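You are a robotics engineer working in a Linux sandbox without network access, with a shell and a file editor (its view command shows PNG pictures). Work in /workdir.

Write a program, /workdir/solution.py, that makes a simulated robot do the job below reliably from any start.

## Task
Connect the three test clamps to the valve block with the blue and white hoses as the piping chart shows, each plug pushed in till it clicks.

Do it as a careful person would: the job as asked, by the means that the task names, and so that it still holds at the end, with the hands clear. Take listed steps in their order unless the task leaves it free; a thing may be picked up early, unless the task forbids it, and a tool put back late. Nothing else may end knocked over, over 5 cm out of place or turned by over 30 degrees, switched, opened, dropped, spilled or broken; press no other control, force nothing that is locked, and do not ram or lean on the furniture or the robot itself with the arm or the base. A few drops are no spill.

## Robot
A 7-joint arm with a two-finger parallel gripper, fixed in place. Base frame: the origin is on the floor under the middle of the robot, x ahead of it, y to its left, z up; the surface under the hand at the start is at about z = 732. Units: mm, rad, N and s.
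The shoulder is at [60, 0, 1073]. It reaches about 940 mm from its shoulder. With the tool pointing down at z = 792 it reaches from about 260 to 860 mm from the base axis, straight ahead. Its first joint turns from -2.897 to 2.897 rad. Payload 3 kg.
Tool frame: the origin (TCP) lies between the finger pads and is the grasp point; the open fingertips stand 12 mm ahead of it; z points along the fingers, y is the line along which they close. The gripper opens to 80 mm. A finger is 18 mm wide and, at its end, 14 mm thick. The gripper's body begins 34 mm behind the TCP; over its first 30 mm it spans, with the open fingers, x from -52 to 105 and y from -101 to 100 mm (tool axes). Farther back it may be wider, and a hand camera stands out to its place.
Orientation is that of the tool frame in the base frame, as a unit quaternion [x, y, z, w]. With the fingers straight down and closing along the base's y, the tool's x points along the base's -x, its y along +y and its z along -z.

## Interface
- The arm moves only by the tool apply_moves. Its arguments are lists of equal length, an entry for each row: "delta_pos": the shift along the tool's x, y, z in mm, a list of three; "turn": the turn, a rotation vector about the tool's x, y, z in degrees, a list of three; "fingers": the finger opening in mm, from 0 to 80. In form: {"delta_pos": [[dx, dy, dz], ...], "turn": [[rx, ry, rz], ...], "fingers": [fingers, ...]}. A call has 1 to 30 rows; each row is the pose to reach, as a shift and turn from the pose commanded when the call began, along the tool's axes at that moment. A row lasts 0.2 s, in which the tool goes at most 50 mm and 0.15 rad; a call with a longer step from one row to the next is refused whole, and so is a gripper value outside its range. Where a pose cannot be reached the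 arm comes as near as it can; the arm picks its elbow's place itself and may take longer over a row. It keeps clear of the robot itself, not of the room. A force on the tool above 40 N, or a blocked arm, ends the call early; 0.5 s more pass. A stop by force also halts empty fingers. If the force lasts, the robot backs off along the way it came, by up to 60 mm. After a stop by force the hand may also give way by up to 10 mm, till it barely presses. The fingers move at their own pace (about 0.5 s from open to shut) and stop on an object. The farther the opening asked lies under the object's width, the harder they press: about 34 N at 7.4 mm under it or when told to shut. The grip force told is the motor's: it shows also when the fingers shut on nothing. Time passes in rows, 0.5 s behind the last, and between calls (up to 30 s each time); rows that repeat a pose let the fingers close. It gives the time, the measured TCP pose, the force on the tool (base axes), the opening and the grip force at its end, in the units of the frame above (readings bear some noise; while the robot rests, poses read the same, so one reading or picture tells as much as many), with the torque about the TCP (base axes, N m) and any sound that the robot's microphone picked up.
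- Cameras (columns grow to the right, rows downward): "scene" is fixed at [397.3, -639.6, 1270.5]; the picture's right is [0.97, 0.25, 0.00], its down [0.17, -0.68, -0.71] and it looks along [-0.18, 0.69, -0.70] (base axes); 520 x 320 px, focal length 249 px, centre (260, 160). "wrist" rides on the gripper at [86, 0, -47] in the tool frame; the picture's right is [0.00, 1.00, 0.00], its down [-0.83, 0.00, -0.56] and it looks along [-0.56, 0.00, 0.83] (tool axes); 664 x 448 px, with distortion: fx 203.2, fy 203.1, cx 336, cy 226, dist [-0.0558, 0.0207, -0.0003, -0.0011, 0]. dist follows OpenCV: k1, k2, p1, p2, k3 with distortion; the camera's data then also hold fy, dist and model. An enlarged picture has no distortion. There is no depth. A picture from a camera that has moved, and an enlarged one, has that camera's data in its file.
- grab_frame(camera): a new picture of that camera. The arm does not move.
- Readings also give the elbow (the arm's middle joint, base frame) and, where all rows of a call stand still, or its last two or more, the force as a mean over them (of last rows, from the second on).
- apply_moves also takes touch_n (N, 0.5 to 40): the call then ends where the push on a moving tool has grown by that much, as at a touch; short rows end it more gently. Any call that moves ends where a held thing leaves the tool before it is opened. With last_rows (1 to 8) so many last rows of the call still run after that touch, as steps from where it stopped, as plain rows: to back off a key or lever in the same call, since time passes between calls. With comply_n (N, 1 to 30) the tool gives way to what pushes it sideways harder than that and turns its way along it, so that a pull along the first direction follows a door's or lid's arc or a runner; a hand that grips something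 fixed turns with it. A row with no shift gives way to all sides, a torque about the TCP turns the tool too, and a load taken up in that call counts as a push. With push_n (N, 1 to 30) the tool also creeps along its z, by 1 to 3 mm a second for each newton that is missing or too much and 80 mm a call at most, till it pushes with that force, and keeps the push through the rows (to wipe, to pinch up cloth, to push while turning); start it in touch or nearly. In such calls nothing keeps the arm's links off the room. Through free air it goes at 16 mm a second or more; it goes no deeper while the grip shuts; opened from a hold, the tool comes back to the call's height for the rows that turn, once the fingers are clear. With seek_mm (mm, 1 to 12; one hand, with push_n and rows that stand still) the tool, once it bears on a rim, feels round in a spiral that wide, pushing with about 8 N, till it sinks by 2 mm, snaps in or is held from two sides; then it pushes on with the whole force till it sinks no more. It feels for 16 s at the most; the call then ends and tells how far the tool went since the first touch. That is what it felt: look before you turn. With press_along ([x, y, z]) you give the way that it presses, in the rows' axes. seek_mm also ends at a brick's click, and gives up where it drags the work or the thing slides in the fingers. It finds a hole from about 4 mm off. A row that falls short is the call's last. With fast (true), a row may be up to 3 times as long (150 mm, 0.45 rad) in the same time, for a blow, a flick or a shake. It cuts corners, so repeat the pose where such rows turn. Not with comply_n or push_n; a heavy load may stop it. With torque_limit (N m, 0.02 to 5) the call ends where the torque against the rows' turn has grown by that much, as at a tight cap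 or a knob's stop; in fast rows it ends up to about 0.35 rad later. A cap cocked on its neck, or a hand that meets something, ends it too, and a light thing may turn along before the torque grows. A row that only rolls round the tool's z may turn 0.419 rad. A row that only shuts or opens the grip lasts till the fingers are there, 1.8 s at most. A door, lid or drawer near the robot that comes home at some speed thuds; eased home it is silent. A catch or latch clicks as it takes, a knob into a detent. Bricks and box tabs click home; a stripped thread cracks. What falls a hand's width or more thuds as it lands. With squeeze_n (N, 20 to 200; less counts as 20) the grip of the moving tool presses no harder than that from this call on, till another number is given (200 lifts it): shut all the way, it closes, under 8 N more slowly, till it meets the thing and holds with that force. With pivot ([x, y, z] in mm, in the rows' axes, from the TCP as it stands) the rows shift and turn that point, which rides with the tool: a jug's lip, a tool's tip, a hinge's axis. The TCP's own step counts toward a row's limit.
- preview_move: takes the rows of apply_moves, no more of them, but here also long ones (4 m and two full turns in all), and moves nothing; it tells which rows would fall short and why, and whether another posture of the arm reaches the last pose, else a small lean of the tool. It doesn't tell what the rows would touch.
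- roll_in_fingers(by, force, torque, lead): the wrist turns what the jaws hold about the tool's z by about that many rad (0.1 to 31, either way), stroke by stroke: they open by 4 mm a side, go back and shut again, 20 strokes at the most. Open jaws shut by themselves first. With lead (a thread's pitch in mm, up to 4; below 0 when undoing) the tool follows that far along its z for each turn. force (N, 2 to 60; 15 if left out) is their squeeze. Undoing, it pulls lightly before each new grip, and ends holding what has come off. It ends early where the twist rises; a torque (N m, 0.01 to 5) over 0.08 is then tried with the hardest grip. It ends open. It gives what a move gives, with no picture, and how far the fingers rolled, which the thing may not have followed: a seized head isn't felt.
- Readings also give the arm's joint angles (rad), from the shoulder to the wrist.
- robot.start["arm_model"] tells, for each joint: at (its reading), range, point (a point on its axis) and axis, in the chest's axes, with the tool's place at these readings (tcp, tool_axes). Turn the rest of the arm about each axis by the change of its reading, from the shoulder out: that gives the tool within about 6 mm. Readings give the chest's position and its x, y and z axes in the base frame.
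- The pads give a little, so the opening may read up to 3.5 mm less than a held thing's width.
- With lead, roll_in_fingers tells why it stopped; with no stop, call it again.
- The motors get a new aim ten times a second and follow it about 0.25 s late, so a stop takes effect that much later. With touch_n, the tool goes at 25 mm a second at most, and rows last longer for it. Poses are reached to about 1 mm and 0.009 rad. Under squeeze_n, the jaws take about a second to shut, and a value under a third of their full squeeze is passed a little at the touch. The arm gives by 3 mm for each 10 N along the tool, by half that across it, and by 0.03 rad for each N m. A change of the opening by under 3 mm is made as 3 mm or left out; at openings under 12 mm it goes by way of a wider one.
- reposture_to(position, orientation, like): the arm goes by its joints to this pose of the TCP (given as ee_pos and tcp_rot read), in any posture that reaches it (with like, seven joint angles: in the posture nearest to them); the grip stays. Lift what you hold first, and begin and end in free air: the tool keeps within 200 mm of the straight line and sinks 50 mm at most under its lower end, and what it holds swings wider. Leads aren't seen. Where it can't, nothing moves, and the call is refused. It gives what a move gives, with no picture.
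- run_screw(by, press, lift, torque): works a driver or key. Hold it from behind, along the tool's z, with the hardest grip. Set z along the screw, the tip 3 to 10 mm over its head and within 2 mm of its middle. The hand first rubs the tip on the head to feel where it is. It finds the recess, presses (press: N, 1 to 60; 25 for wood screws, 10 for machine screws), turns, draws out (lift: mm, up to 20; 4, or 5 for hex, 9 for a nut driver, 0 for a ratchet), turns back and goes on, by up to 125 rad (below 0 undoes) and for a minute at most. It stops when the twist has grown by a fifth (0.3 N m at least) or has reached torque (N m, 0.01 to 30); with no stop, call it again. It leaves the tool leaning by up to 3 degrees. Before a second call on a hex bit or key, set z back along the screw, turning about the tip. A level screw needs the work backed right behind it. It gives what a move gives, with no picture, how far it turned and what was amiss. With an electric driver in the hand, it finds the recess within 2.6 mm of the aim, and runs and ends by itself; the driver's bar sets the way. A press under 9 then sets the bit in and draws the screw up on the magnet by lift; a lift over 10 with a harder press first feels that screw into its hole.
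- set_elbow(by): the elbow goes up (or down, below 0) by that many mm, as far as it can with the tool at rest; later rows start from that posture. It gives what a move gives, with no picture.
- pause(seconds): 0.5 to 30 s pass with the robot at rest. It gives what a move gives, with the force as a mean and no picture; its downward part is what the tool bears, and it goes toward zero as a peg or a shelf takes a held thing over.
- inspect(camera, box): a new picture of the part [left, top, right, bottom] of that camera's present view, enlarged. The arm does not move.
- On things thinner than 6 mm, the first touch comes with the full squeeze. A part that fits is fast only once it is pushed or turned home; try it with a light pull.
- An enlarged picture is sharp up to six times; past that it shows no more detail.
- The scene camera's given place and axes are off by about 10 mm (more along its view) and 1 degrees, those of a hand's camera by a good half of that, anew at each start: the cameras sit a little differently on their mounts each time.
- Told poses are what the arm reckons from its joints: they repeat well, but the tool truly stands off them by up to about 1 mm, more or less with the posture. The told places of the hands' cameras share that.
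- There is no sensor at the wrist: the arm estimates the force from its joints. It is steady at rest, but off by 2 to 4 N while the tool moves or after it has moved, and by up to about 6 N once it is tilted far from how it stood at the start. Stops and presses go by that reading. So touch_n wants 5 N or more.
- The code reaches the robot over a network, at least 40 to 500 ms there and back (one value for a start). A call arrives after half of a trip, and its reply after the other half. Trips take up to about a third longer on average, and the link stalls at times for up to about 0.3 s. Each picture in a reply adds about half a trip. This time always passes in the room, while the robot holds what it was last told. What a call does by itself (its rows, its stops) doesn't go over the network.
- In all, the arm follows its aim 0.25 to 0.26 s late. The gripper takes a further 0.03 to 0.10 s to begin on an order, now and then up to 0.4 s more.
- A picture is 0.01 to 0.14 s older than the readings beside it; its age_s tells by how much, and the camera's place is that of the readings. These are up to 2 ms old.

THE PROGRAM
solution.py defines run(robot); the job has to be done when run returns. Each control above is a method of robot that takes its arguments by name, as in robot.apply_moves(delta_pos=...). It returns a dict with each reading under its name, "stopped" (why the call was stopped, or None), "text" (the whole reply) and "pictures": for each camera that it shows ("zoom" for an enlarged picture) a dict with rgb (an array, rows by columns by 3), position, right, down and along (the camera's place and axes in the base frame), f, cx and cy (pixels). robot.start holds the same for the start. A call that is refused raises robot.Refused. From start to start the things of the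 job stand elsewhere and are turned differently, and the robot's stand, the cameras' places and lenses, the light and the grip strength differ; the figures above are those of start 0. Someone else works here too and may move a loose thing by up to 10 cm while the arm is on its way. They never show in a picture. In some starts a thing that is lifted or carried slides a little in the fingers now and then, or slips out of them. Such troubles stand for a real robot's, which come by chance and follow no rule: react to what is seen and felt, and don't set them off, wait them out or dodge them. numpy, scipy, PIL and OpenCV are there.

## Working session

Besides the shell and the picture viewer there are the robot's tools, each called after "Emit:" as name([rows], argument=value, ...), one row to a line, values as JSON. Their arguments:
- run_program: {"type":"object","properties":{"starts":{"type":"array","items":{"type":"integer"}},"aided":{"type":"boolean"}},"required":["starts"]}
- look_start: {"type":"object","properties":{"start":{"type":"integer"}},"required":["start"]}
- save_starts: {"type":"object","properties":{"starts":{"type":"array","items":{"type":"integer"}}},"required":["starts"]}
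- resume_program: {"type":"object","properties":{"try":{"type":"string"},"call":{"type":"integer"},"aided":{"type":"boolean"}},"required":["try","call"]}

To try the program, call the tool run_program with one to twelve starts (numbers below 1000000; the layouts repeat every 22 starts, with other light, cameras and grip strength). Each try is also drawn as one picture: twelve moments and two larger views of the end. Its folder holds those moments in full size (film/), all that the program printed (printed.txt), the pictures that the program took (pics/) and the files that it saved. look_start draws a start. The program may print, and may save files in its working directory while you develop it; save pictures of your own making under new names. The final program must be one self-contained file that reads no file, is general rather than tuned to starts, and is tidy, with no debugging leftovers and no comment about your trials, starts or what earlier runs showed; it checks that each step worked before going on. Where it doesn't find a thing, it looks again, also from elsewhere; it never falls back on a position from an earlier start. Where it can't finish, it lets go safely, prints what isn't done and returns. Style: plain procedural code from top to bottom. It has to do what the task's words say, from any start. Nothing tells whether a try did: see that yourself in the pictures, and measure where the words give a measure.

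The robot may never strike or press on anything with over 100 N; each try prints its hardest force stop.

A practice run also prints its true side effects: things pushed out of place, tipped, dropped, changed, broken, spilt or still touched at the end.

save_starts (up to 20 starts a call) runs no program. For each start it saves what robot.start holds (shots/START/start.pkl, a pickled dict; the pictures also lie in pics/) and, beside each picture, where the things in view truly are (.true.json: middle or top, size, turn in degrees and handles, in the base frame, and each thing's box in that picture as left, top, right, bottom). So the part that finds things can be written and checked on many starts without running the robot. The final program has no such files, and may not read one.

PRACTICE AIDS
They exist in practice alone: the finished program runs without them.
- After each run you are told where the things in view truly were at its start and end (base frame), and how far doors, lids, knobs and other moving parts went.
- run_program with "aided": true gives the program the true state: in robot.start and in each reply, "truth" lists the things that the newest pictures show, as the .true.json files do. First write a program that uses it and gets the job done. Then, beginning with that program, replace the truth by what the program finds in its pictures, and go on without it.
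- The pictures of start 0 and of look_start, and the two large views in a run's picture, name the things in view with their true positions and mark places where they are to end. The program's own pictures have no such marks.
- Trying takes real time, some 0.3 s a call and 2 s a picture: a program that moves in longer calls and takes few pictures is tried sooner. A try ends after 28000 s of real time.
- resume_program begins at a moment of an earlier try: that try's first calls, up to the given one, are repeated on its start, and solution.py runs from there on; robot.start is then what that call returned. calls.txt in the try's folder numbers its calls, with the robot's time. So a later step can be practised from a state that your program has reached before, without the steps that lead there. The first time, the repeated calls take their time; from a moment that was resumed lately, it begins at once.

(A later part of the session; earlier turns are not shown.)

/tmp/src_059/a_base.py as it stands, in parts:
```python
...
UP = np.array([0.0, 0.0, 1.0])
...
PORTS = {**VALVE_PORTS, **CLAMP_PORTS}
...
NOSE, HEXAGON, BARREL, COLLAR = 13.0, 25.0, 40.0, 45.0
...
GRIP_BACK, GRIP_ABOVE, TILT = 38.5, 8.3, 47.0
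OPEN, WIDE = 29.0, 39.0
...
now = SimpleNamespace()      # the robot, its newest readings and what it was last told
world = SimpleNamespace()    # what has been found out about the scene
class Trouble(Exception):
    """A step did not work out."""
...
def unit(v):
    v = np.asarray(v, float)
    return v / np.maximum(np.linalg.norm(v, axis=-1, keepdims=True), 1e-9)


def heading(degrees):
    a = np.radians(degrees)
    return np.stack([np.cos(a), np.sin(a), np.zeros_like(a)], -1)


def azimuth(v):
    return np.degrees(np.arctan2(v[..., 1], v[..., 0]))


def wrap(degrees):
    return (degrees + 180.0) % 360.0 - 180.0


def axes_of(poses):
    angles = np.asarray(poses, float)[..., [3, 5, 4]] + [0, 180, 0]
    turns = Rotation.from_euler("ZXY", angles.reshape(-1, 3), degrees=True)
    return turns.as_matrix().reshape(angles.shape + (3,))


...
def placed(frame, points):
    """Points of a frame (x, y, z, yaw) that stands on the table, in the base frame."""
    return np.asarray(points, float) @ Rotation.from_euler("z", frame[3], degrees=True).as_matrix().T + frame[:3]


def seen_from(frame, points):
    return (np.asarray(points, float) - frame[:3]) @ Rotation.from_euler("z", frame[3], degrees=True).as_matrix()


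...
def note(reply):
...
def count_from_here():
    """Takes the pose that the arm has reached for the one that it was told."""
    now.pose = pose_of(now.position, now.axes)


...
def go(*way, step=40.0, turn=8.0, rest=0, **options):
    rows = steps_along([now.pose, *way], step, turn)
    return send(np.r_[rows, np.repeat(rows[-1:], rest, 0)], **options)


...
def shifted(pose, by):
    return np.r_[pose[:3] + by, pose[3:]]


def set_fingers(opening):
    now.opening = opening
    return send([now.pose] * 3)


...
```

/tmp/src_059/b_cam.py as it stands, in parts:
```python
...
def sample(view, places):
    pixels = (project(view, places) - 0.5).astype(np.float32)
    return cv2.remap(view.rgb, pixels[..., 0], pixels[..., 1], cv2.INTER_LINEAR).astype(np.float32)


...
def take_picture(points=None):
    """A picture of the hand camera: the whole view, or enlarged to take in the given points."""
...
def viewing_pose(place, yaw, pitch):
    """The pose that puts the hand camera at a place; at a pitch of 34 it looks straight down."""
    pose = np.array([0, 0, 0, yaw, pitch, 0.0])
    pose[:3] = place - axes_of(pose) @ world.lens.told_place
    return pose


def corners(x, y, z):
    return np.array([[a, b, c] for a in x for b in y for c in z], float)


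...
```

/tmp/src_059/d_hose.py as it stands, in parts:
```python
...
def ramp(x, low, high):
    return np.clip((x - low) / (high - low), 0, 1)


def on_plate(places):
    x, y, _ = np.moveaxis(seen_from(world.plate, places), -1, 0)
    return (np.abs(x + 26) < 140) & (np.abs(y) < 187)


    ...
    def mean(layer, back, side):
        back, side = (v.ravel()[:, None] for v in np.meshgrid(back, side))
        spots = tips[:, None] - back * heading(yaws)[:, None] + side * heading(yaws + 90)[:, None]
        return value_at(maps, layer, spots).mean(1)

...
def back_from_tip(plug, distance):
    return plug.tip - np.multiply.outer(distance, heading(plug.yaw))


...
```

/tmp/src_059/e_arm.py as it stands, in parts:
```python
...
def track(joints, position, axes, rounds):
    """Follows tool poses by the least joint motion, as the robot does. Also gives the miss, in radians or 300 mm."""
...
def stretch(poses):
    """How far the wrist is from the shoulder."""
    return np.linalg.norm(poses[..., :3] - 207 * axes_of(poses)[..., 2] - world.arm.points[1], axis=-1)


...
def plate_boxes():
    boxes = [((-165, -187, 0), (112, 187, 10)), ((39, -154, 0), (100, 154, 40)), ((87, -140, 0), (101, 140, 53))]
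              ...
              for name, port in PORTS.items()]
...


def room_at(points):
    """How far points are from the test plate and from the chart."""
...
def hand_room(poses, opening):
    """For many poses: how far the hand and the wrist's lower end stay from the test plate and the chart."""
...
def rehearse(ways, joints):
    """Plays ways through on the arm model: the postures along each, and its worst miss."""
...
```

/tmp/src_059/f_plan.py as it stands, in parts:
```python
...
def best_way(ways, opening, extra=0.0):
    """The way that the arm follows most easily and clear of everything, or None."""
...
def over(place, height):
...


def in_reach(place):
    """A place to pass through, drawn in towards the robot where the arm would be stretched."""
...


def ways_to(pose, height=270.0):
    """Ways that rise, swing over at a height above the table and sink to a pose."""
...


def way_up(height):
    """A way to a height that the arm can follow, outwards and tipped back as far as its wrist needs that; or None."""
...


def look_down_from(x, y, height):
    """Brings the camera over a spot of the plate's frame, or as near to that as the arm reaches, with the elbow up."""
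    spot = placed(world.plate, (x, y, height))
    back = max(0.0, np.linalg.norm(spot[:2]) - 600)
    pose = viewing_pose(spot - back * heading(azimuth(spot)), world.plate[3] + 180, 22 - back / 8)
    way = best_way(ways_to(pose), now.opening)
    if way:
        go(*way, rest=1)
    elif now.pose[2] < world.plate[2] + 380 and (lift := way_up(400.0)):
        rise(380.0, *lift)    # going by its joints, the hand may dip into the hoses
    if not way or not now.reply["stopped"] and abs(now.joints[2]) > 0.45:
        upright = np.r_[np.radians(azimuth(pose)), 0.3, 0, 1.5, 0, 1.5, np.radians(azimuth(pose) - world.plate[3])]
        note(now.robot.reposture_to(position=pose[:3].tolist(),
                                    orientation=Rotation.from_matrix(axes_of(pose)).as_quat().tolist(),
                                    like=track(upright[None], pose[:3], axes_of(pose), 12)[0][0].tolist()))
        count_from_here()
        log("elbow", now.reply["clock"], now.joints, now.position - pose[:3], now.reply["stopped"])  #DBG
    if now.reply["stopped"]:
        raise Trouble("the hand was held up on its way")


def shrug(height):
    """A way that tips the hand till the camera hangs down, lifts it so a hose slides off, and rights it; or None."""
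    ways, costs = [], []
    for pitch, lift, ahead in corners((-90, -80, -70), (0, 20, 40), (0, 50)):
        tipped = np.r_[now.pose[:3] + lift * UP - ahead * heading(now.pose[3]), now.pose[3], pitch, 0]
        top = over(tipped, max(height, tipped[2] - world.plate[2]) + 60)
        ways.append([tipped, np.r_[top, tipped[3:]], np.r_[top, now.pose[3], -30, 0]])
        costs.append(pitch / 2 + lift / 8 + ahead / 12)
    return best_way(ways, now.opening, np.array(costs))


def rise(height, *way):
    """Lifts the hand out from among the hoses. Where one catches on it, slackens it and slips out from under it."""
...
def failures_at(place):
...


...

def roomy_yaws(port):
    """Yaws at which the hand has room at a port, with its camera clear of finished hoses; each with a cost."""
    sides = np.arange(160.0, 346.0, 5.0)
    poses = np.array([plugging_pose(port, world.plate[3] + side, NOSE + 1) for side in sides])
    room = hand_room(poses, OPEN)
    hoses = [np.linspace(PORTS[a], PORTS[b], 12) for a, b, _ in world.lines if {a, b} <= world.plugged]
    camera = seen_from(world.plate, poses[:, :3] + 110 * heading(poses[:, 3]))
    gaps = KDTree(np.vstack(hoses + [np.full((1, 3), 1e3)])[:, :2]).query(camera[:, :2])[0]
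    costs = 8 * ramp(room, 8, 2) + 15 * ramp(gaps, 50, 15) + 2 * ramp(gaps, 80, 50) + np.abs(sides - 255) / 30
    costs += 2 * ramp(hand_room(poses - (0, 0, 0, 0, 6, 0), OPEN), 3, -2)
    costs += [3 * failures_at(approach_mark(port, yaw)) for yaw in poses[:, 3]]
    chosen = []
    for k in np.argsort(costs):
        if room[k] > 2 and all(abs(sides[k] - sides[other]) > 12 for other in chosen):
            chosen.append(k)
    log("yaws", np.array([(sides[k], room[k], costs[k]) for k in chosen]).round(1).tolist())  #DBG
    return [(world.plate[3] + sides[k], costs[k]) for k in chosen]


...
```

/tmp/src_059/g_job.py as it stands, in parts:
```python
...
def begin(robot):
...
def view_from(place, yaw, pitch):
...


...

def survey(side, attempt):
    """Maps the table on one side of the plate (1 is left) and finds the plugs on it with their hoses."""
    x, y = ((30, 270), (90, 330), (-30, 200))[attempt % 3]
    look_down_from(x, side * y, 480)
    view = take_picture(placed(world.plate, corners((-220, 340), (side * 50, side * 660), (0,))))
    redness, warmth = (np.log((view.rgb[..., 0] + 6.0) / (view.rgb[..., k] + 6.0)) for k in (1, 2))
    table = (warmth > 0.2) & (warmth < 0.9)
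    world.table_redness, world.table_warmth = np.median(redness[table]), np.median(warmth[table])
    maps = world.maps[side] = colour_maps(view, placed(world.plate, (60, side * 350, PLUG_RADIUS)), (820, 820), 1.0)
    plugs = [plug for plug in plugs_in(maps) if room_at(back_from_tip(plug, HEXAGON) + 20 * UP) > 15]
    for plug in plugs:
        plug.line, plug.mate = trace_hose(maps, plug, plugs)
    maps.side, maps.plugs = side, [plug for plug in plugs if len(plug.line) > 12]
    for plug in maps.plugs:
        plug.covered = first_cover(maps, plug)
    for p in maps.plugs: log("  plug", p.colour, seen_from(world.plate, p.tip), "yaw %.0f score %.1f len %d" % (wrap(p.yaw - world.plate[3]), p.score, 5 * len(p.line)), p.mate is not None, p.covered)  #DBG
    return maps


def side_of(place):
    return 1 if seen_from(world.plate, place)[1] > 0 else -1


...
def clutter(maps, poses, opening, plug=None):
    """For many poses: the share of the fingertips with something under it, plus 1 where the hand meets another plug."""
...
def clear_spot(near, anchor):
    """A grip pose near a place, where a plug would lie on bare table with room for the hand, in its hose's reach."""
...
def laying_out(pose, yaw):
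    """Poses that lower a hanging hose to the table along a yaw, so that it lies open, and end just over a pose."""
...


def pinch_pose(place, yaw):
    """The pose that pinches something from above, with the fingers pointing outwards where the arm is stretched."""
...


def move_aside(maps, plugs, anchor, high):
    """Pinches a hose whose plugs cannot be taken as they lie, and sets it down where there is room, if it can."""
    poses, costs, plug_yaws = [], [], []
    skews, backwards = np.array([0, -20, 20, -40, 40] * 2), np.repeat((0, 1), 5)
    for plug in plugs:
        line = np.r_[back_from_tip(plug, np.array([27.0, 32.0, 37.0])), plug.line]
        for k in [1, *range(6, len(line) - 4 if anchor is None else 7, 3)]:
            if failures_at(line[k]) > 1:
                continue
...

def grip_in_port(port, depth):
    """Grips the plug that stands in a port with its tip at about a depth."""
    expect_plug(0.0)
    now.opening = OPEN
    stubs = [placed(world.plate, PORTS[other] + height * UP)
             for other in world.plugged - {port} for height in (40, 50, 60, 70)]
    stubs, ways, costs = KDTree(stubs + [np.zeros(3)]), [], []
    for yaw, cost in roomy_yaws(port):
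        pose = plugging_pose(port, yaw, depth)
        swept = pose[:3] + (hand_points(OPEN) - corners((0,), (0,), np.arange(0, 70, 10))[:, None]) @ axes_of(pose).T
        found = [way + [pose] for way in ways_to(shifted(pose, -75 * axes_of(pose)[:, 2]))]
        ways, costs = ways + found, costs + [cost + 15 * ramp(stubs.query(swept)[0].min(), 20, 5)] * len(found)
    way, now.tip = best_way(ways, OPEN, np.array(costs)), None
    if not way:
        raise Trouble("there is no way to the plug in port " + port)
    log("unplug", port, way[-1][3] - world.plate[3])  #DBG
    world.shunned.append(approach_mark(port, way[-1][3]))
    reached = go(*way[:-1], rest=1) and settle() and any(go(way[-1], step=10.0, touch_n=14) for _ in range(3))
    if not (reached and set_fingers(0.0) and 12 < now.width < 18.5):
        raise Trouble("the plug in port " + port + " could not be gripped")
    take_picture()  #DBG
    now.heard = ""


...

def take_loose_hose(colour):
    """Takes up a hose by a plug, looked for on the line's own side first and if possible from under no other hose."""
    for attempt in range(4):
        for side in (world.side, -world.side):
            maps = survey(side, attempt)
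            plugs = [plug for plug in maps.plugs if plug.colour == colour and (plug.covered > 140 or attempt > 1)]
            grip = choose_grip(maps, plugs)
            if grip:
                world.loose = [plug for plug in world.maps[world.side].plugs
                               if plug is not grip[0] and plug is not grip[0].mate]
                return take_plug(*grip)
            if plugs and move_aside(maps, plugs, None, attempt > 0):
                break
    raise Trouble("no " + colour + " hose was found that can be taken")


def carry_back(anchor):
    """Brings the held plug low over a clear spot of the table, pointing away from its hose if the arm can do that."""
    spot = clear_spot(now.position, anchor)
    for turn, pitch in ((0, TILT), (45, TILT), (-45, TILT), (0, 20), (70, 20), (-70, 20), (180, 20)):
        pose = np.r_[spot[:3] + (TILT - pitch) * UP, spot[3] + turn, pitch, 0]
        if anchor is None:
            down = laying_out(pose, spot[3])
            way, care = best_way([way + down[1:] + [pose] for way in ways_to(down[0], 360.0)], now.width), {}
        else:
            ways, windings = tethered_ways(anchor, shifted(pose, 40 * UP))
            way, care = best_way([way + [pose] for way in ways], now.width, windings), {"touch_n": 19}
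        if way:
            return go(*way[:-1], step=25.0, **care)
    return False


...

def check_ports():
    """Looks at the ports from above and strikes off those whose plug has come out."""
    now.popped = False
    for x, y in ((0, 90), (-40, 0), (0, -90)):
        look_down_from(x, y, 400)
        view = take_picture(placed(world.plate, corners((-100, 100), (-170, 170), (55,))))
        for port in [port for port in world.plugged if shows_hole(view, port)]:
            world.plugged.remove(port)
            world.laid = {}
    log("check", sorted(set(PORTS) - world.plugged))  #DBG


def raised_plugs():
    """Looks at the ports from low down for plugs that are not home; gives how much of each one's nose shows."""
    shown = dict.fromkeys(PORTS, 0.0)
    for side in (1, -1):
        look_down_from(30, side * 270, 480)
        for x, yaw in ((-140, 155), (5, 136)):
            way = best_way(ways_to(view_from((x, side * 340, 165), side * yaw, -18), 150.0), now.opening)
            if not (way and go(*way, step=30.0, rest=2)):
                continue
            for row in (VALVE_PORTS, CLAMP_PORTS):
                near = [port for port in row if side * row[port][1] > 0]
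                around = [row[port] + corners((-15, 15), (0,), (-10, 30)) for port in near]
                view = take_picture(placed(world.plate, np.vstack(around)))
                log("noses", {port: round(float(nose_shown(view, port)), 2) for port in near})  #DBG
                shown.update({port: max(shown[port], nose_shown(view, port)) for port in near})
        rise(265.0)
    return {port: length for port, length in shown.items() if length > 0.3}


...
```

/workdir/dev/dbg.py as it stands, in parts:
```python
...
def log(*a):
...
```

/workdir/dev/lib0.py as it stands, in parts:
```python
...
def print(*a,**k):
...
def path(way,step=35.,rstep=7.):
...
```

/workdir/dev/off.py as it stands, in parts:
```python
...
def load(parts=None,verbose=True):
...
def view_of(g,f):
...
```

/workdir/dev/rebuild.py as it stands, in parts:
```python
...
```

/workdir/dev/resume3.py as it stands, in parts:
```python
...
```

View /workdir/v/a.png

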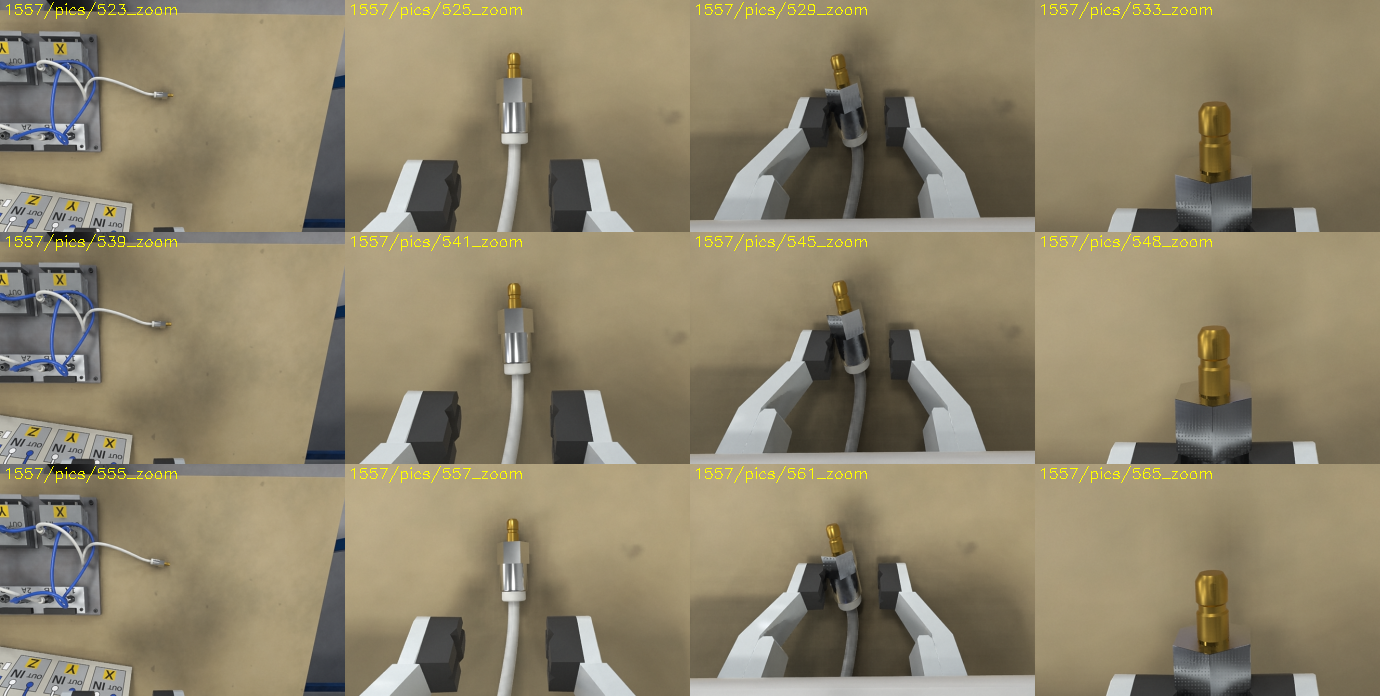

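```bash
cd /workdir; python3 - <<'E'
import re
def sub(f,a,b):
    s=open(f).read(); assert s.count(a)==1,(f,a,s.count(a)); open(f,'w').write(s.replace(a,b))
s=open('src/f_plan.py').read(); i=s.index('def look_down_from'); print(s[i:s.index('def shrug')])
s=open('src/g_job.py').read(); i=s.index('def move_aside'); print(s[i:s.index('def grip_in_port')]); i=s.index('def take_loose_hose'); print(s[i:s.index('def carry_back')]); i=s.index('def check_ports'); print(s[i:s.index('def raised_plugs')]); print(s[:s.index('def survey')])
E
python3 - <<'E'
import sys; sys.path.insert(0,'/workdir/dev')
from rebuild import *
for st in (1561,1550,1556,1546):
    begin(SimpleNamespace(start=pickle.load(open(f'shots/{st}/start.pkl','rb'))))
    world.plate={1561:np.array([424,424,720,45.]),1550:np.array([269,480,720,45.]),1556:np.array([340,374,720,45.]),1546:np.array([455,50,720,0.])}[st]
    print(st,[round(float(stretch(view_from((30,0,360),180,p)))) for p in (50,45,40,35,30)])
E
```

```text
def look_down_from(x, y, height):
    """Brings the camera over a spot of the plate's frame, or as near to that as the arm reaches, with the elbow up."""
    spot = placed(world.plate, (x, y, height))
    back = max(0.0, np.linalg.norm(spot[:2]) - 600)
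    pose = viewing_pose(spot - back * heading(azimuth(spot)), world.plate[3] + 180, 22 - back / 8)
    way = best_way(ways_to(pose), now.opening)
    if way:
        go(*way, rest=1)
    elif now.pose[2] < world.plate[2] + 380 and (lift := way_up(400.0)):
        rise(380.0, *lift)    # going by its joints, the hand may dip into the hoses
    if not way or not now.reply["stopped"] and abs(now.joints[2]) > 0.45:
        upright = np.r_[np.radians(azimuth(pose)), 0.3, 0, 1.5, 0, 1.5, np.radians(azimuth(pose) - world.plate[3])]
        note(now.robot.reposture_to(position=pose[:3].tolist(),
                                    orientation=Rotation.from_matrix(axes_of(pose)).as_quat().tolist(),
                                    like=track(upright[None], pose[:3], axes_of(pose), 12)[0][0].tolist()))
        count_from_here()
        log("elbow", now.reply["clock"], now.joints, now.position - pose[:3], now.reply["stopped"])  #DBG
    if now.reply["stopped"]:
        raise Trouble("the hand was held up on its way")



def move_aside(maps, plugs, anchor, high):
    """Pinches a hose whose plugs cannot be taken as they lie, and sets it down where there is room, if it can."""
    poses, costs, plug_yaws = [], [], []
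    skews, backwards = np.array([0, -20, 20, -40, 40] * 2), np.repeat((0, 1), 5)
    for plug in plugs:
        line = np.r_[back_from_tip(plug, np.array([27.0, 32.0, 37.0])), plug.line]
        for k in [1, *range(6, len(line) - 4 if anchor is None else 7, 3)]:
            if failures_at(line[k]) > 1:
                continue
            place, along = over(line[k], 16.0 if k == 1 else 13.0), azimuth(line[k - 1] - line[k + 1])
            pinches = [pinch_pose(place, yaw) for yaw in along + skews + 180 * backwards]
            costs += list(6 * clutter(maps, pinches, WIDE, plug) + (k > 1) + k / 20 + np.abs(skews) / 30
                          + 3 * failures_at(line[k]) + 2 * backwards * (anchor is not None))
            poses, plug_yaws = poses + pinches, plug_yaws + [along] * len(pinches)
    if not poses:
        return False
    costs += 20 * ramp(hand_room(poses, WIDE), 5, 2) + 20 * ramp(stretch(np.array(poses)), 775, 810)
    spot = clear_spot(placed(world.plate, (40, maps.side * 350, 0)), anchor)
    for k in np.argsort(costs)[:10]:
        pinch, lift = poses[k], (70 if anchor is None else 35) * UP
        goal = np.r_[spot[:2], pinch[2] + 4, pinch[3] + wrap(spot[3] - plug_yaws[k]), pinch[4:]]
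        carry = [shifted(pinch, lift), shifted(goal, lift), shifted(goal, 20 * UP)]
        if high:
            carry = [np.r_[in_reach(over(pinch, 360.0)), pinch[3:]], *laying_out(goal, spot[3])]
        way = best_way([way + [pinch, *carry] for way in ways_to(shifted(pinch, 25 * UP))], WIDE)
        if way:
            break
    else:
        return False
    log("aside", seen_from(world.plate, pinch[:3]), pinch[3] - world.plate[3], pinch[4], costs[k], "to", seen_from(world.plate, goal[:3]), high)  #DBG
    world.shunned.append(pinch[:3])
    now.opening = WIDE
    if not go(*way[:-len(carry) - 1], rest=1):
        raise Trouble("the hand met something on its way to a hose")
    if not go(pinch, step=7.0, touch_n=7) or now.position[2] < world.plate[2] + 13.5:
        go(np.r_[now.pose[:2], now.position[2] + 1.5, now.pose[3:]])
    set_fingers(0.0)
    if now.width < 2:
        raise Trouble("the fingers did not close on a hose")
    if not go(*carry, step=25.0, rest=1, **({} if anchor is None else {"touch_n": 16})):
        if anchor is None or room_at(over(now.position, 20.0)) < 40:
            raise Trouble("the hose could not be moved aside")
        goal = np.r_[now.pose[:2] + 15 * unit(pinch[:2] - now.pose[:2]), goal[2], now.pose[3:]]
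    go(goal, step=7.0, touch_n=7)
    world.laid = {anchor: goal[:3] + GRIP_BACK * heading(spot[3])}
    set_fingers(COLLAR + 10)    # so wide that the plug cannot jam crosswise
    rise(265.0)
    return True



def take_loose_hose(colour):
    """Takes up a hose by a plug, looked for on the line's own side first and if possible from under no other hose."""
    for attempt in range(4):
        for side in (world.side, -world.side):
            maps = survey(side, attempt)
            plugs = [plug for plug in maps.plugs if plug.colour == colour and (plug.covered > 140 or attempt > 1)]
            grip = choose_grip(maps, plugs)
            if grip:
                world.loose = [plug for plug in world.maps[world.side].plugs
                               if plug is not grip[0] and plug is not grip[0].mate]
                return take_plug(*grip)
            if plugs and move_aside(maps, plugs, None, attempt > 0):
                break
    raise Trouble("no " + colour + " hose was found that can be taken")



def check_ports():
    """Looks at the ports from above and strikes off those whose plug has come out."""
    now.popped = False
    for x, y in ((0, 90), (-40, 0), (0, -90)):
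        look_down_from(x, y, 400)
        view = take_picture(placed(world.plate, corners((-100, 100), (-170, 170), (55,))))
        for port in [port for port in world.plugged if shows_hole(view, port)]:
            world.plugged.remove(port)
            world.laid = {}
    log("check", sorted(set(PORTS) - world.plugged))  #DBG





# ---------------------------------------------------------------- looking round

def begin(robot):
    now.robot, now.opening, now.heard, now.popped, now.tip, now.lean = robot, OPEN, "", False, None, 0.0
    note(robot.start)
    now.pose = pose_of(now.position, now.axes)
    lens = camera_of(robot.start["pictures"]["wrist"])
    lens.told_place, lens.told_axes = (lens.told_place - now.position) @ now.axes, now.axes.T @ lens.told_axes
    world.lens, world.mount, world.maps = lens, np.zeros(6), {}
    world.lines = []         # (valve port, clamp port, colour) as the chart shows them
    world.plugged = set()    # ports whose plug has clicked in
    world.shunned = []       # places of attempts on the present hose, so that the next one is made elsewhere
    world.loose = []         # plugs of hoses that are not yet taken up
    world.laid = {}          # by anchor port: about where the free plug of its hose was laid down
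    learn_arm(robot.start)


def view_from(place, yaw, pitch):
    return viewing_pose(placed(world.plate, place), world.plate[3] + yaw, pitch)


def find_plate():
    """Finds the test plate roughly by its labels and then exactly by its ports, seen from several sides."""
    for side in (25.0, 0.0, 50.0, -25.0, 75.0, -50.0):
        go(viewing_pose(440 * heading(side) + 1200 * UP, side + 180, 22), rest=1)
        world.plate = frame_from_labels(take_picture(), TABLE_GUESS, CLAMP_LABEL, CLAMP_PITCH)
        if world.plate is None:
            continue
        sightings = []
        for stand in (((30, 0, 360), 180, 50), ((-20, -90, 330), 260, 15),
                      ((-120, 0, 330), 180, 8), ((-20, 90, 330), 100, 15)):
            go(view_from(*stand), rest=2)
            view = take_picture(placed(world.plate, corners((-90, 90), (-160, 160), (55,))))
            found = ports_in(view, 22)
            if len(found) > 3:
                sightings.append((view, found))
                misfit = adjust(sightings)
        if len(sightings) > 2 and misfit < 1.0:
            return
    raise Trouble("the test plate was not found")


def read_chart():
    behind_plate = np.r_[corners((120,), (-300, 300), (0,)), corners((400,), (-330, 330), (270,))]
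    for stand in (((-20, 0, 380), 180, -25), ((0, 80, 420), 180, -15), ((0, -80, 420), 180, -15)):
        go(view_from(*stand), rest=2)
        view = take_picture(placed(world.plate, behind_plate))
        world.chart = frame_from_labels(view, world.plate[2], on_chart(*CHART_LABEL), CHART_PITCH)
        lines = None if world.chart is None else lines_on_chart(view)
        if lines:
            return lines
    raise Trouble("the chart could not be read")



1561 [768, 765, 761, 756, 750]
1550 [722, 720, 716, 712, 706]
1556 [675, 672, 669, 664, 658]
1546 [607, 604, 601, 596, 591]
```

```bash
cd /workdir; python3 - <<'E'
def sub(f,a,b):
    s=open(f).read(); assert s.count(a)==1,(f,a,s.count(a)); open(f,'w').write(s.replace(a,b))
F,G='src/f_plan.py','src/g_job.py'
s=open(F).read(); old=s[s.index('def look_down_from'):s.index('def shrug')]
sub(F,old,'''def reposture(pose):
    """Goes to a pose by the joints, into a posture with the elbow up."""
    upright = np.r_[np.radians(azimuth(pose)), 0.3, 0, 1.5, 0, 1.5, np.radians(wrap(azimuth(pose) + 180 - pose[3]))]
    note(now.robot.reposture_to(position=pose[:3].tolist(),
                                orientation=Rotation.from_matrix(axes_of(pose)).as_quat().tolist(),
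                                like=track(upright[None], pose[:3], axes_of(pose), 12)[0][0].tolist()))
    count_from_here()
    log("elbow", now.reply["clock"], now.joints, now.position - pose[:3], now.reply["stopped"])  #DBG


def look_down_from(x, y, height):
    """Brings the camera over a spot of the plate's frame, or as near to that as the arm reaches, with the elbow up."""
    spot = placed(world.plate, (x, y, height))
    back = max(0.0, np.linalg.norm(spot[:2]) - 600)
    pose = viewing_pose(spot - back * heading(azimuth(spot)), world.plate[3] + 180, 22 - back / 8)
    way = best_way(ways_to(pose), now.opening)
    arrived = way and go(*way, rest=1)
    if not (way and now.reply["stopped"]):
        if not arrived and now.pose[2] < world.plate[2] + 380 and (lift := way_up(400.0)):
            rise(380.0, *lift)    # going by its joints, the hand may dip into the hoses
        if not arrived or abs(now.joints[2]) > 0.45:
            reposture(pose)
    if now.reply["stopped"]:
        raise Trouble("the hand was held up on its way")


''')
sub(G,'''def find_plate():''','''def look_from(place, yaw, pitch):
    """Brings the camera to a place high over the plate, or as much nearer to the robot as keeps the elbow bent."""
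    poses = [view_from(np.subtract(place, (back, 0, 0)), yaw, pitch - back / 8) for back in range(0, 121, 20)]
    elbows = rehearse([[now.pose, pose] for pose in poses], now.joints)[1][:, -1, 3]
    pose = poses[np.minimum(elbows, 0.9).argmax()]
    if not go(pose, rest=2):
        reposture(pose)


def find_plate():''')
sub(G,'''            go(view_from(*stand), rest=2)
            view = take_picture(placed(world.plate, corners((-90, 90)''','''            look_from(*stand)
            view = take_picture(placed(world.plate, corners((-90, 90)''')
sub(G,'''        go(view_from(*stand), rest=2)
        view = take_picture(placed(world.plate, behind_plate))''','''        look_from(*stand)
        view = take_picture(placed(world.plate, behind_plate))''')
# moving hoses aside
s=open(G).read(); old=s[s.index('def move_aside'):s.index('def grip_in_port')]
sub(G,old,'''def set_aside(pinches, costs, hose_yaws, side, anchor, high):
    """Pinches a hose in the best of some poses and sets it down where there is room; tells whether there was a way."""
    costs = costs + 20 * ramp(hand_room(pinches, WIDE), 5, 2) + 20 * ramp(stretch(np.array(pinches)), 775, 810)
    spot = clear_spot(placed(world.plate, (40, side * 350, 0)), anchor)
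    for k in np.argsort(costs)[:10]:
        pinch, lift = pinches[k], (70 if anchor is None else 35) * UP
        goal = np.r_[spot[:2], min(pinch[2] + 4, spot[2] + 4), pinch[3] + wrap(spot[3] - hose_yaws[k]), pinch[4:]]
        carry = [shifted(pinch, lift), shifted(goal, lift), shifted(goal, 20 * UP)]
        if high:
            carry = [np.r_[in_reach(over(pinch, 360.0)), pinch[3:]], *laying_out(goal, spot[3])]
        way = best_way([way + [pinch, *carry] for way in ways_to(shifted(pinch, 25 * UP))], WIDE)
        if way:
            break
    else:
        return False
    log("aside", seen_from(world.plate, pinch[:3]), pinch[3] - world.plate[3], pinch[4], costs[k], "to", seen_from(world.plate, goal[:3]), high)  #DBG
    world.shunned.append(pinch[:3])
    now.opening, among_hoses = WIDE, on_plate(pinch[:3])
    if not go(*way[:-len(carry) - 1], rest=1):
        raise Trouble("the hand met something on its way to a hose")
    down = go(shifted(pinch, -5 * among_hoses * UP), step=7.0, touch_n=12 if among_hoses else 7)
    if not down or now.position[2] < world.plate[2] + 13.5:
        go(np.r_[now.pose[:2], now.position[2] + 1.5, now.pose[3:]])
    set_fingers(0.0)
    if now.width < 2:
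        raise Trouble("the fingers did not close on a hose")
    if not go(*carry, step=25.0, rest=1, **({"touch_n": 16} if anchor or among_hoses else {})):
        if anchor is None or room_at(over(now.position, 20.0)) < 40:
            raise Trouble("the hose could not be moved aside")
        goal = np.r_[now.pose[:2] + 15 * unit(pinch[:2] - now.pose[:2]), goal[2], now.pose[3:]]
    go(goal, step=7.0, touch_n=7)
    world.laid = {anchor: goal[:3] + GRIP_BACK * heading(spot[3])}
    set_fingers(COLLAR + 10)    # so wide that the plug cannot jam crosswise
    rise(265.0)
    return True


def move_aside(maps, plugs, anchor, high):
    """Moves a hose whose plugs cannot be taken as they lie; tells whether there was a way to do that."""
    poses, costs, hose_yaws = [], [], []
    skews, backwards = np.array([0, -20, 20, -40, 40] * 2), np.repeat((0, 1), 5)
    for plug in plugs:
        line = np.r_[back_from_tip(plug, np.array([27.0, 32.0, 37.0])), plug.line]
        for k in [1, *range(6, len(line) - 4 if anchor is None else 7, 3)]:
            if failures_at(line[k]) > 1:
                continue
            place, along = over(line[k], 16.0 if k == 1 else 13.0), azimuth(line[k - 1] - line[k + 1])
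            pinches = [pinch_pose(place, yaw) for yaw in along + skews + 180 * backwards]
            costs += list(6 * clutter(maps, pinches, WIDE, plug) + (k > 1) + k / 20 + np.abs(skews) / 30
                          + 3 * failures_at(line[k]) + 2 * backwards * (anchor is not None))
            poses, hose_yaws = poses + pinches, hose_yaws + [along] * len(pinches)
    return bool(poses) and set_aside(poses, np.array(costs), hose_yaws, maps.side, anchor, high)


def lift_off_plate(colour):
    """Looks for a loose hose that has fallen onto the test plate, and sets it down on the table."""
    spots, yaws, scores = hose_on_plate(list(views_from_above()), colour)
    log("on plate", len(spots), scores[:3], seen_from(world.plate, spots[:3]))  #DBG
    if len(spots) < 8:
        return
    turns = np.array([0, -20, 20, -40, 40, 180, 160, 200, 140, 220])
    pinches = np.array([np.r_[spot + 14 * UP, yaw + turn, 0, 0] for spot, yaw in zip(spots, yaws) for turn in turns])
    costs = np.add.outer([3 * failures_at(spot) for spot in spots] - 2 * scores / scores.max(),
                         np.abs(wrap(2 * turns)) / 60).ravel()
    for out in ((0, 0), (0, 70), (0, -70), (90, 0)):    # the middle and the ends of the hand, and its camera
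        costs += 2 * ramp(gaps_to_hoses(pinches[:, :3] + np.r_[out, 0] @ axes_of(pinches).swapaxes(1, 2)), 50, 15)
    set_aside(pinches, costs, np.repeat(yaws, len(turns)), side_of(spots.mean(0)), None, True)


''')
sub(G,'''            if plugs and move_aside(maps, plugs, None, attempt > 0):
                break
''','''            if plugs and move_aside(maps, plugs, None, attempt > 0):
                break
        else:
            if attempt == 2:
                lift_off_plate(colour)
''')
sub(G,'''    for x, y in ((0, 90), (-40, 0), (0, -90)):
        look_down_from(x, y, 400)
        view = take_picture(placed(world.plate, corners((-100, 100), (-170, 170), (55,))))
        for port''','''    for view in views_from_above():
        for port''')
sub(G,'''def side_of(place):''','''def views_from_above():
    for x, y in ((0, 90), (-40, 0), (0, -90)):
        look_down_from(x, y, 400)
        yield take_picture(placed(world.plate, corners((-100, 100), (-170, 170), (55,))))


def side_of(place):''')
sub(F,'''def roomy_yaws(port):''','''def gaps_to_hoses(places):
    """How far places are, seen from above, from where the finished hoses run."""
    hoses = [np.linspace(PORTS[a], PORTS[b], 12) for a, b, _ in world.lines if {a, b} <= world.plugged]
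    return KDTree(np.vstack(hoses + [np.full((1, 3), 1e3)])[:, :2]).query(seen_from(world.plate, places)[:, :2])[0]


def roomy_yaws(port):''')
sub(F,'''    hoses = [np.linspace(PORTS[a], PORTS[b], 12) for a, b, _ in world.lines if {a, b} <= world.plugged]
    camera = seen_from(world.plate, poses[:, :3] + 110 * heading(poses[:, 3]))
    gaps = KDTree(np.vstack(hoses + [np.full((1, 3), 1e3)])[:, :2]).query(camera[:, :2])[0]
''','''    gaps = gaps_to_hoses(poses[:, :3] + 110 * heading(poses[:, 3]))
''')
s=open('src/d_hose.py').read()
open('src/d_hose.py','w').write(s.rstrip('\n')+'''


def hose_on_plate(views, colour):
    """Spots at which a hose lies on the test plate, the way it runs at each, and how clearly it shows there.

    A hose that lies on the plate shows at the same spot from all sides; one that arches over it does not."""
    spots, yaws = corners(np.arange(-105, 100, 3), np.arange(-171, 172, 3), (0,)), np.arange(0, 180, 15.0)
    for low, high in plate_boxes():
        under = ((spots > low) & (spots < high))[:, :2].all(1)
        spots[under, 2] = np.maximum(spots[under, 2], high[2])
    spots = placed(world.plate, spots[spots[:, 2] < 52] + 3.5 * UP)
    along, across = np.mgrid[-9:10:3, -7:8:7].reshape(2, -1, 1)

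    def ridge(view, yaw):
        rgb = np.log(sample(view, spots[:, None] + along * heading(yaw) + across * heading(yaw + 90)) + 6)
        ink = ((rgb[..., 2] - rgb[..., 0]) / 2 if colour == "blue" else rgb.min(-1)).reshape(-1, 7, 3)
        return np.median(ink[..., 1] - ink[..., ::2].max(-1), axis=1)

    scores = np.array([np.min([ridge(view, yaw) for view in views], 0) for yaw in yaws])
    best = [k for k in np.argsort(-scores.max(0))[:150] if scores[:, k].max() > 0.25]
    return spots[best], yaws[scores.argmax(0)[best]], scores.max(0)[best]


''')
E
head -3 src/d_tip.py; tail -c 200 /tmp/src_059/d_hose.py | cat -A | tail -4
cat > dev/t61.py <<'E'
import sys; sys.path.insert(0,'dev')
from rebuild import *
for run in sys.argv[1:]:
    if not os.path.exists(f'runs/{run}/v001.pkl'): continue
    fs=sorted(glob.glob(f'runs/{run}/v*.pkl'))[-3:]
    vs=[view_of(g,f) for f in fs]; out=[]
    for c in ('blue','white'):
        t=time.time(); sp,y,sc=hose_on_plate(vs,c); out.append('%s n=%d %s %s'%(c,len(sp),np.round(sc[:1],2),np.round(seen_from(world.plate,sp[:1]))))
    print(run,*out,'%.1fs'%(time.time()-t))
E
python3 dev/t61.py $(ls runs | grep ^058)
```

```text
# ---------------------------------------------------------------- the plug in the fingers
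 if count else []:$
                if gaps[k] < 2.5 and (value_at(maps, "blue", own[k:k + 1])[0] > 0.4) == (other.colour == "blue"):$
                    first = min(first, k * 5 / 3)$
    return first$
058_start1320 blue n=30 [0.63] [[ -96. -132.   54.]] white n=6 [0.34] [[-69.  39.  54.]] 1.2s
058_start1322 blue n=8 [0.38] [[-90. 138.  54.]] white n=11 [0.7] [[-96. 123.  54.]] 1.3s
058_start1323 blue n=0 [] [] white n=9 [0.45] [[-51.  90.  54.]] 1.3s
058_start1324 blue n=0 [] [] white n=16 [0.57] [[-39. 102.  14.]] 1.3s
058_start1325 blue n=7 [0.52] [[-75. 129.  54.]] white n=20 [0.76] [[ 45. -24.  44.]] 1.3s
058_start1326 blue n=2 [0.29] [[66. 96. 44.]] white n=8 [0.58] [[ 84. 111.  44.]] 1.4s
058_start1327 blue n=0 [] [] white n=10 [0.39] [[ 90. 159.  14.]] 1.3s
058_start1329 blue n=1 [0.27] [[ 75. 141.  44.]] white n=11 [0.4] [[-51.  84.  54.]] 1.4s
058_start1332 blue n=0 [] [] white n=0 [] [] 1.3s
058_start1333 blue n=14 [0.56] [[ -27. -126.   14.]] white n=7 [0.35] [[-51.  18.  54.]] 1.4s
058_start1334 blue n=0 [] [] white n=1 [0.26] [[-78.  72.  14.]] 1.3s
058_start1341 blue n=1 [0.31] [[ 78. 135.  43.]] white n=17 [0.44] [[ 87. 138.  43.]] 1.3s
```

```bash
cd /workdir; python3 - <<'E'
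def sub(f,a,b):
    s=open(f).read(); assert s.count(a)==1,(f,a,s.count(a)); open(f,'w').write(s.replace(a,b))
F,G,H='src/f_plan.py','src/g_job.py','src/d_hose.py'
s=open(H).read(); old=s[s.index('def hose_on_plate'):]
sub(H,old,'''def hose_on_plate(views, colour):
    """Spots at which a hose lies on the test plate, the way it runs at each, and how clearly it shows there.

    A hose that lies on the plate shows at the same spot from all sides; one that arches over it does not."""
    rows, yaws = np.arange(-105, 100, 3), np.arange(0, 180, 15.0)
    spots = corners(rows, np.arange(-171, 172, 3), (0,))
    for low, high in plate_boxes():
        under = ((spots > low) & (spots < high))[:, :2].all(1)
        spots[under, 2] = np.maximum(spots[under, 2], high[2])
    flat, spots = spots[:, 2] < 52, placed(world.plate, spots + 3.5 * UP)
    along, across = np.mgrid[-9:10:3, -7:8:7].reshape(2, -1, 1)

    def ridge(view, yaw):
        rgb = np.log(sample(view, spots[:, None] + along * heading(yaw) + across * heading(yaw + 90)) + 6)
        ink = ((rgb[..., 2] - rgb[..., 0]) / 2 if colour == "blue" else rgb.min(-1)).reshape(-1, 7, 3)
        return flat * np.median(ink[..., 1] - ink[..., ::2].max(-1), axis=1)

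    scores = np.array([np.min([ridge(view, yaw) for view in views], 0) for yaw in yaws])
    runs = ndimage.label(scores.max(0).reshape(len(rows), -1) > 0.22, np.ones((3, 3)))[0].ravel()
    found = (runs > 0) & (np.bincount(runs)[runs] > 14)
    return spots[found], yaws[scores.argmax(0)[found]], scores.max(0)[found]
''')
sub(G,'''def views_from_above():
    for x, y in ((0, 90), (-40, 0), (0, -90)):
''','''def views_from_above(*more):
    for x, y in ((0, 90), (-40, 0), (0, -90), *more):
''')
sub(G,'list(views_from_above()), colour','list(views_from_above((-140, 0))), colour')
sub(G,'''    if len(spots) < 8:
        return
''','''    if len(spots) == 0:
        return
''')
E
python3 dev/t61.py $(ls runs | grep ^058) | cut -c1-100
python3 dev/resume3.py 059_start1550 1550 'world.plugged=set(PORTS)-{"3B","Z IN","Z OUT","3A"}
globals().update(begin=lambda r:None, find_plate=lambda:None, read_chart=lambda:world.lines)
_f=fit_next_plug; left=[9]
def f(*a):
    left[0]-=1
    if left[0]<0: raise SystemExit
    _f(*a)
globals()["fit_next_plug"]=f
try: _run(robot)
except SystemExit: pass'
```

```text
058_start1320 blue n=19 [0.55] [[-105. -117.   54.]] white n=0 [] [] 1.4s
058_start1322 blue n=0 [] [] white n=0 [] [] 1.4s
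058_start1323 blue n=0 [] [] white n=0 [] [] 1.3s
058_start1324 blue n=0 [] [] white n=0 [] [] 1.4s
058_start1325 blue n=0 [] [] white n=0 [] [] 1.3s
058_start1326 blue n=0 [] [] white n=0 [] [] 1.4s
058_start1327 blue n=0 [] [] white n=0 [] [] 1.3s
058_start1329 blue n=0 [] [] white n=0 [] [] 1.1s
058_start1332 blue n=0 [] [] white n=0 [] [] 1.1s
058_start1333 blue n=0 [] [] white n=0 [] [] 1.4s
058_start1334 blue n=0 [] [] white n=0 [] [] 1.3s
058_start1341 blue n=0 [] [] white n=15 [0.22] [[-51.   9.  54.]] 1.4s
```

Emit:
resume_program(try="059_start1550", call=402)

```text
start 1550: the program ran to its end; ended at 1891 s after 296 calls; force stops 2, the hardest at 42 N; side effects: none; picture: runs/063_start1550/film.png
truly, at the start (base frame, mm): blue test hose middle [56.0, 576.0, 724.0]; blue hose plug middle [153.0, 635.0, 728.0], turned -159.0 degrees; blue hose plug middle [168.0, 596.0, 728.0], turned -159.0 degrees; blue test hose middle [89.0, 742.0, 724.0]; blue hose plug middle [181.0, 808.0, 728.0], turned -155.0 degrees; blue hose plug middle [199.0, 770.0, 728.0], turned -155.0 degrees; blue test hose middle [546.0, 259.0, 726.0]; blue hose plug middle [628.0, 338.0, 728.0], turned -106.0 degrees; blue hose plug middle [651.0, 303.0, 728.0], turned -141.0 degrees; white test hose middle [-1.0, 651.0, 725.0]; white hose plug middle [88.0, 722.0, 728.0], turned 28.0 degrees; white hose plug middle [108.0, 685.0, 728.0], turned -152.0 degrees; white test hose middle [474.0, 267.0, 726.0]; white hose plug middle [519.0, 351.0, 728.0], turned -154.0 degrees; white hose plug middle [537.0, 313.0, 728.0], turned 160.0 degrees; white test hose middle [665.0, 121.0, 724.0]
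truly, at the end (base frame, mm): blue test hose middle [260.0, 569.0, 848.0]; blue hose plug middle [174.0, 516.0, 794.0], turned -95.0 degrees; blue hose plug middle [352.0, 528.0, 783.0], turned -130.0 degrees; blue test hose middle [202.0, 525.0, 833.0]; blue hose plug middle [281.0, 598.0, 783.0], turned -15.0 degrees; blue hose plug middle [258.0, 432.0, 797.0], turned -27.0 degrees; blue test hose middle [394.0, 364.0, 859.0]; blue hose plug middle [341.0, 349.0, 794.0], turned -164.0 degrees; blue hose plug middle [423.0, 457.0, 783.0], turned -165.0 degrees; white test hose middle [288.0, 463.0, 839.0]; white hose plug middle [315.0, 564.0, 783.0], turned 52.0 degrees; white hose plug middle [291.0, 399.0, 794.0], turned -23.0 degrees; white test hose middle [280.0, 457.0, 855.0]; white hose plug middle [386.0, 494.0, 784.0], turned 10.0 degrees; white hose plug middle [208.0, 482.0, 795.0], turned -75.0 degrees; white test hose middle [382.0, 885.0, 743.0]
3B to Z IN: no white hose was found that can be taken; trying again
3B to Z IN: no white hose was found that can be taken; trying again
3B to Z IN: no white hose was found that can be taken; trying again
3B to Z IN: no white hose was found that can be taken; trying again
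3B to Z IN: no white hose was found that can be taken; trying again
3B to Z IN: no white hose was found that can be taken; trying again
3B to Z IN: no white hose was found that can be taken; trying again
```

```bash
cd /workdir; L=runs/063_start1550/log.txt; grep -n "on plate\|^aside\|=====\|force.*4[0-9]" $L | cut -c1-200 | head -30; n=$(grep -n "===== Z IN\|===== 3B" $L | head -1 | cut -d: -f1); tail -n +$n $L | cut -c1-170 | head -70
```

```text
1:===== Z OUT 3A blue None
38:on plate 107 [0.24 0.23 0.25] [[ -36.  -111.    13.5]
43:aside [ -15.  -141.    27.5] 150.15064926986025 0.0 -1.9075807332992554 to [  40.  -350.    20.3] True
45:send 5 t 1137.6 to [ 411.    352.49  743.01 -165.      0.      0.  ] err [1.   0.11 1.29] F [ 0.5 -1.8  0.3] w 38.5 q [ 0.89  0.54 -0.07  2.34  0.16  0.27  0.4 ] stopped in row 5: the force on the 
106:===== Z OUT 3A blue Z OUT
121:aside [ -88.17 -251.7    16.  ] -60.84935073013973 0.0 0.05 to [  40. -350.   20.] False
141:aside [ -56.35 -241.77   16.  ] -42.84935073013985 0.0 0.05 to [  40. -350.   20.] False
161:aside [ -77.32 -220.15   13.  ] -61.84935073013968 0.0 1.9669651167273212 to [  40. -350.   17.] False
215:===== Z IN 3B white None
308:on plate 0 [] []
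336:===== Z IN 3B white None
429:on plate 0 [] []
458:===== Z IN 3B white None
550:on plate 0 [] []
579:===== Z IN 3B white None
672:on plate 0 [] []
701:===== Z IN 3B white None
794:on plate 0 [] []
823:===== Z IN 3B white None
916:on plate 0 [] []
945:===== Z IN 3B white None
1038:on plate 0 [] []
===== Z IN 3B white None
way 1 of 24 cost 2.0 step 0.19 margin 0.97 ends [ 0.49  0.44  0.15  1.28 -0.12  1.79 -0.15]
send 22 t 1418.4 to [ 570.73  333.46 1126.45 -135.15   20.89    0.  ] err [-0.23 -0.36 -0.65] F [-0.04 -0.01  0.34] w 29.4 q [ 0.48  0.43  0.16  1.29 -0.12  1.78 -0.15]  
picture 24
way 3 of 12 cost 0.8 step 0.07 margin 1.18 ends [ 1.03  0.45  0.43  1.29 -0.07  1.58  0.65]
send 23 t 1424.1 to [ 186.    638.89 1139.21 -135.15   10.41    0.  ] err [-0.9  -1.29 -0.31] F [ 0.03 -0.22  0.14] w 29.4 q [ 1.02  0.45  0.44  1.29 -0.07  1.59  0.66]  
picture 25
  plug white [205.29 328.8    8.  ] yaw 127 score 2.6 len 160 False inf
  rate [205.29 328.8    8.  ] 0 room -28.1 clutter 0.00 0
  rate [205.29 328.8    8.  ] -14 room -3.9 clutter 0.00 0
  rate [205.29 328.8    8.  ] 14 room -27.4 clutter 0.00 0
  rate [205.29 328.8    8.  ] -28 room 15.2 clutter 0.02 0
  rate [205.29 328.8    8.  ] 28 room 7.9 clutter 0.03 0
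no way miss 0.1501207549006378 []
no way miss 0.5836359483485035 []
spot [ 30.  390.   16.3] 0.18252328
no way miss 0.8631951250046133 []
no way miss 0.2352676004074336 []
no way miss 0.7222755053124247 []
no way miss 0.7813880607540233 []
no way miss 0.17603751980000545 []
no way miss 0.2193142653686869 []
no way miss 0.23942999776954965 []
no way miss 0.8361405846372149 []
no way miss 0.5027226843727474 []
no way miss 0.8620390925936449 []
way 1 of 12 cost 0.9 step 0.10 margin 1.19 ends [ 0.44  0.33  0.13  1.43 -0.08  1.58 -0.21]
send 23 t 1431.7 to [ 595.07  309.39 1137.84 -135.15   11.45    0.  ] err [ 0.03 -0.79 -0.14] F [-0.71 -0.67  0.36] w 29.4 q [ 0.43  0.32  0.14  1.44 -0.09  1.58 -0.21]  
picture 26
way 3 of 12 cost 0.9 step 0.08 margin 1.31 ends [ 1.02  0.36  0.46  1.42 -0.16  1.41  0.7 ]
send 23 t 1437.5 to [ 178.93  648.81 1153.86 -135.15    0.03    0.  ] err [-0.43 -0.91 -0.56] F [-0.15 -0.66 -0.5 ] w 29.4 q [ 1.05  0.35  0.41  1.42 -0.14  1.41  0.69]  
picture 27
  plug white [206.31 328.62   8.  ] yaw 126 score 2.4 len 380 True inf
  plug white [431.48 401.86   8.  ] yaw 95 score 2.2 len 375 True inf
  rate [206.31 328.62   8.  ] 0 room -26.7 clutter 0.00 0
  rate [206.31 328.62   8.  ] -14 room -3.0 clutter 0.00 0
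  rate [206.31 328.62   8.  ] 14 room -30.3 clutter 0.00 0
  rate [206.31 328.62   8.  ] -28 room 16.2 clutter 0.01 0
  rate [206.31 328.62   8.  ] 28 room 4.7 clutter 0.02 0
  rate [431.48 401.86   8.  ] 0 room -13.9 clutter 0.07 0
  rate [431.48 401.86   8.  ] -14 room -16.9 clutter 0.01 0
  rate [431.48 401.86   8.  ] 14 room -2.7 clutter 0.07 0
  rate [431.48 401.86   8.  ] -28 room -10.1 clutter 0.03 0
  rate [431.48 401.86   8.  ] 28 room 17.5 clutter 0.10 0
no way miss 0.14931118879173222 []
no way miss 1.0142311229672223 []
spot [ 30.  390.   16.3] 0.18252328
no way miss 0.23162423477804633 []
no way miss 1.050598902083341 []
no way miss 1.1048787724060096 []
no way miss 0.9212850890551949 []
no way miss 0.22301523889609676 []
no way miss 0.7851515120833947 []
no way miss 0.879809307180861 []
no way miss 0.8102155211975458 []
no way miss 0.18375323014866551 []
no way miss 0.7126763734560253 []
way 0 of 12 cost 0.8 step 0.07 margin 1.31 ends [ 0.57  0.22  0.14  1.59 -0.06  1.71 -0.07]
send 17 t 1444.8 to [ 485.59  344.03 1125.23 -135.15   22.      0.  ] err [-0.09 -0.93 -0.13] F [-1.15  0.23 -0.15] w 29.4 q [ 0.56  0.22  0.15  1.59 -0.06  1.71 -0.07]  
picture 28
way 3 of 12 cost 0.8 step 0.10 margin 1.05 ends [1.02 0.55 0.39 1.15 0.01 1.78 0.61]
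send 17 t 1449.4 to [ 202.72  623.22 1125.94 -135.15   21.35    0.  ] err [-0.42 -0.72 -0.44] F [-0.68 -0.79  1.81] w 29.4 q [1.02 0.55 0.4  1.15 0.   1.78 0.61]  
picture 29
  plug white [206.78 328.76   8.  ] yaw 125 score 2.8 len 160 False inf
  rate [206.78 328.76   8.  ] 0 room -24.8 clutter 0.11 0
  rate [206.78 328.76   8.  ] -14 room -1.6 clutter 0.25 0
  rate [206.78 328.76   8.  ] 14 room -32.9 clutter 0.06 0
  rate [206.78 328.76   8.  ] -28 room 17.7 clutter 0.40 0
  rate [206.78 328.76   8.  ] 28 room 1.7 clutter 0.05 0
no way miss 0.140536807378333 []
```

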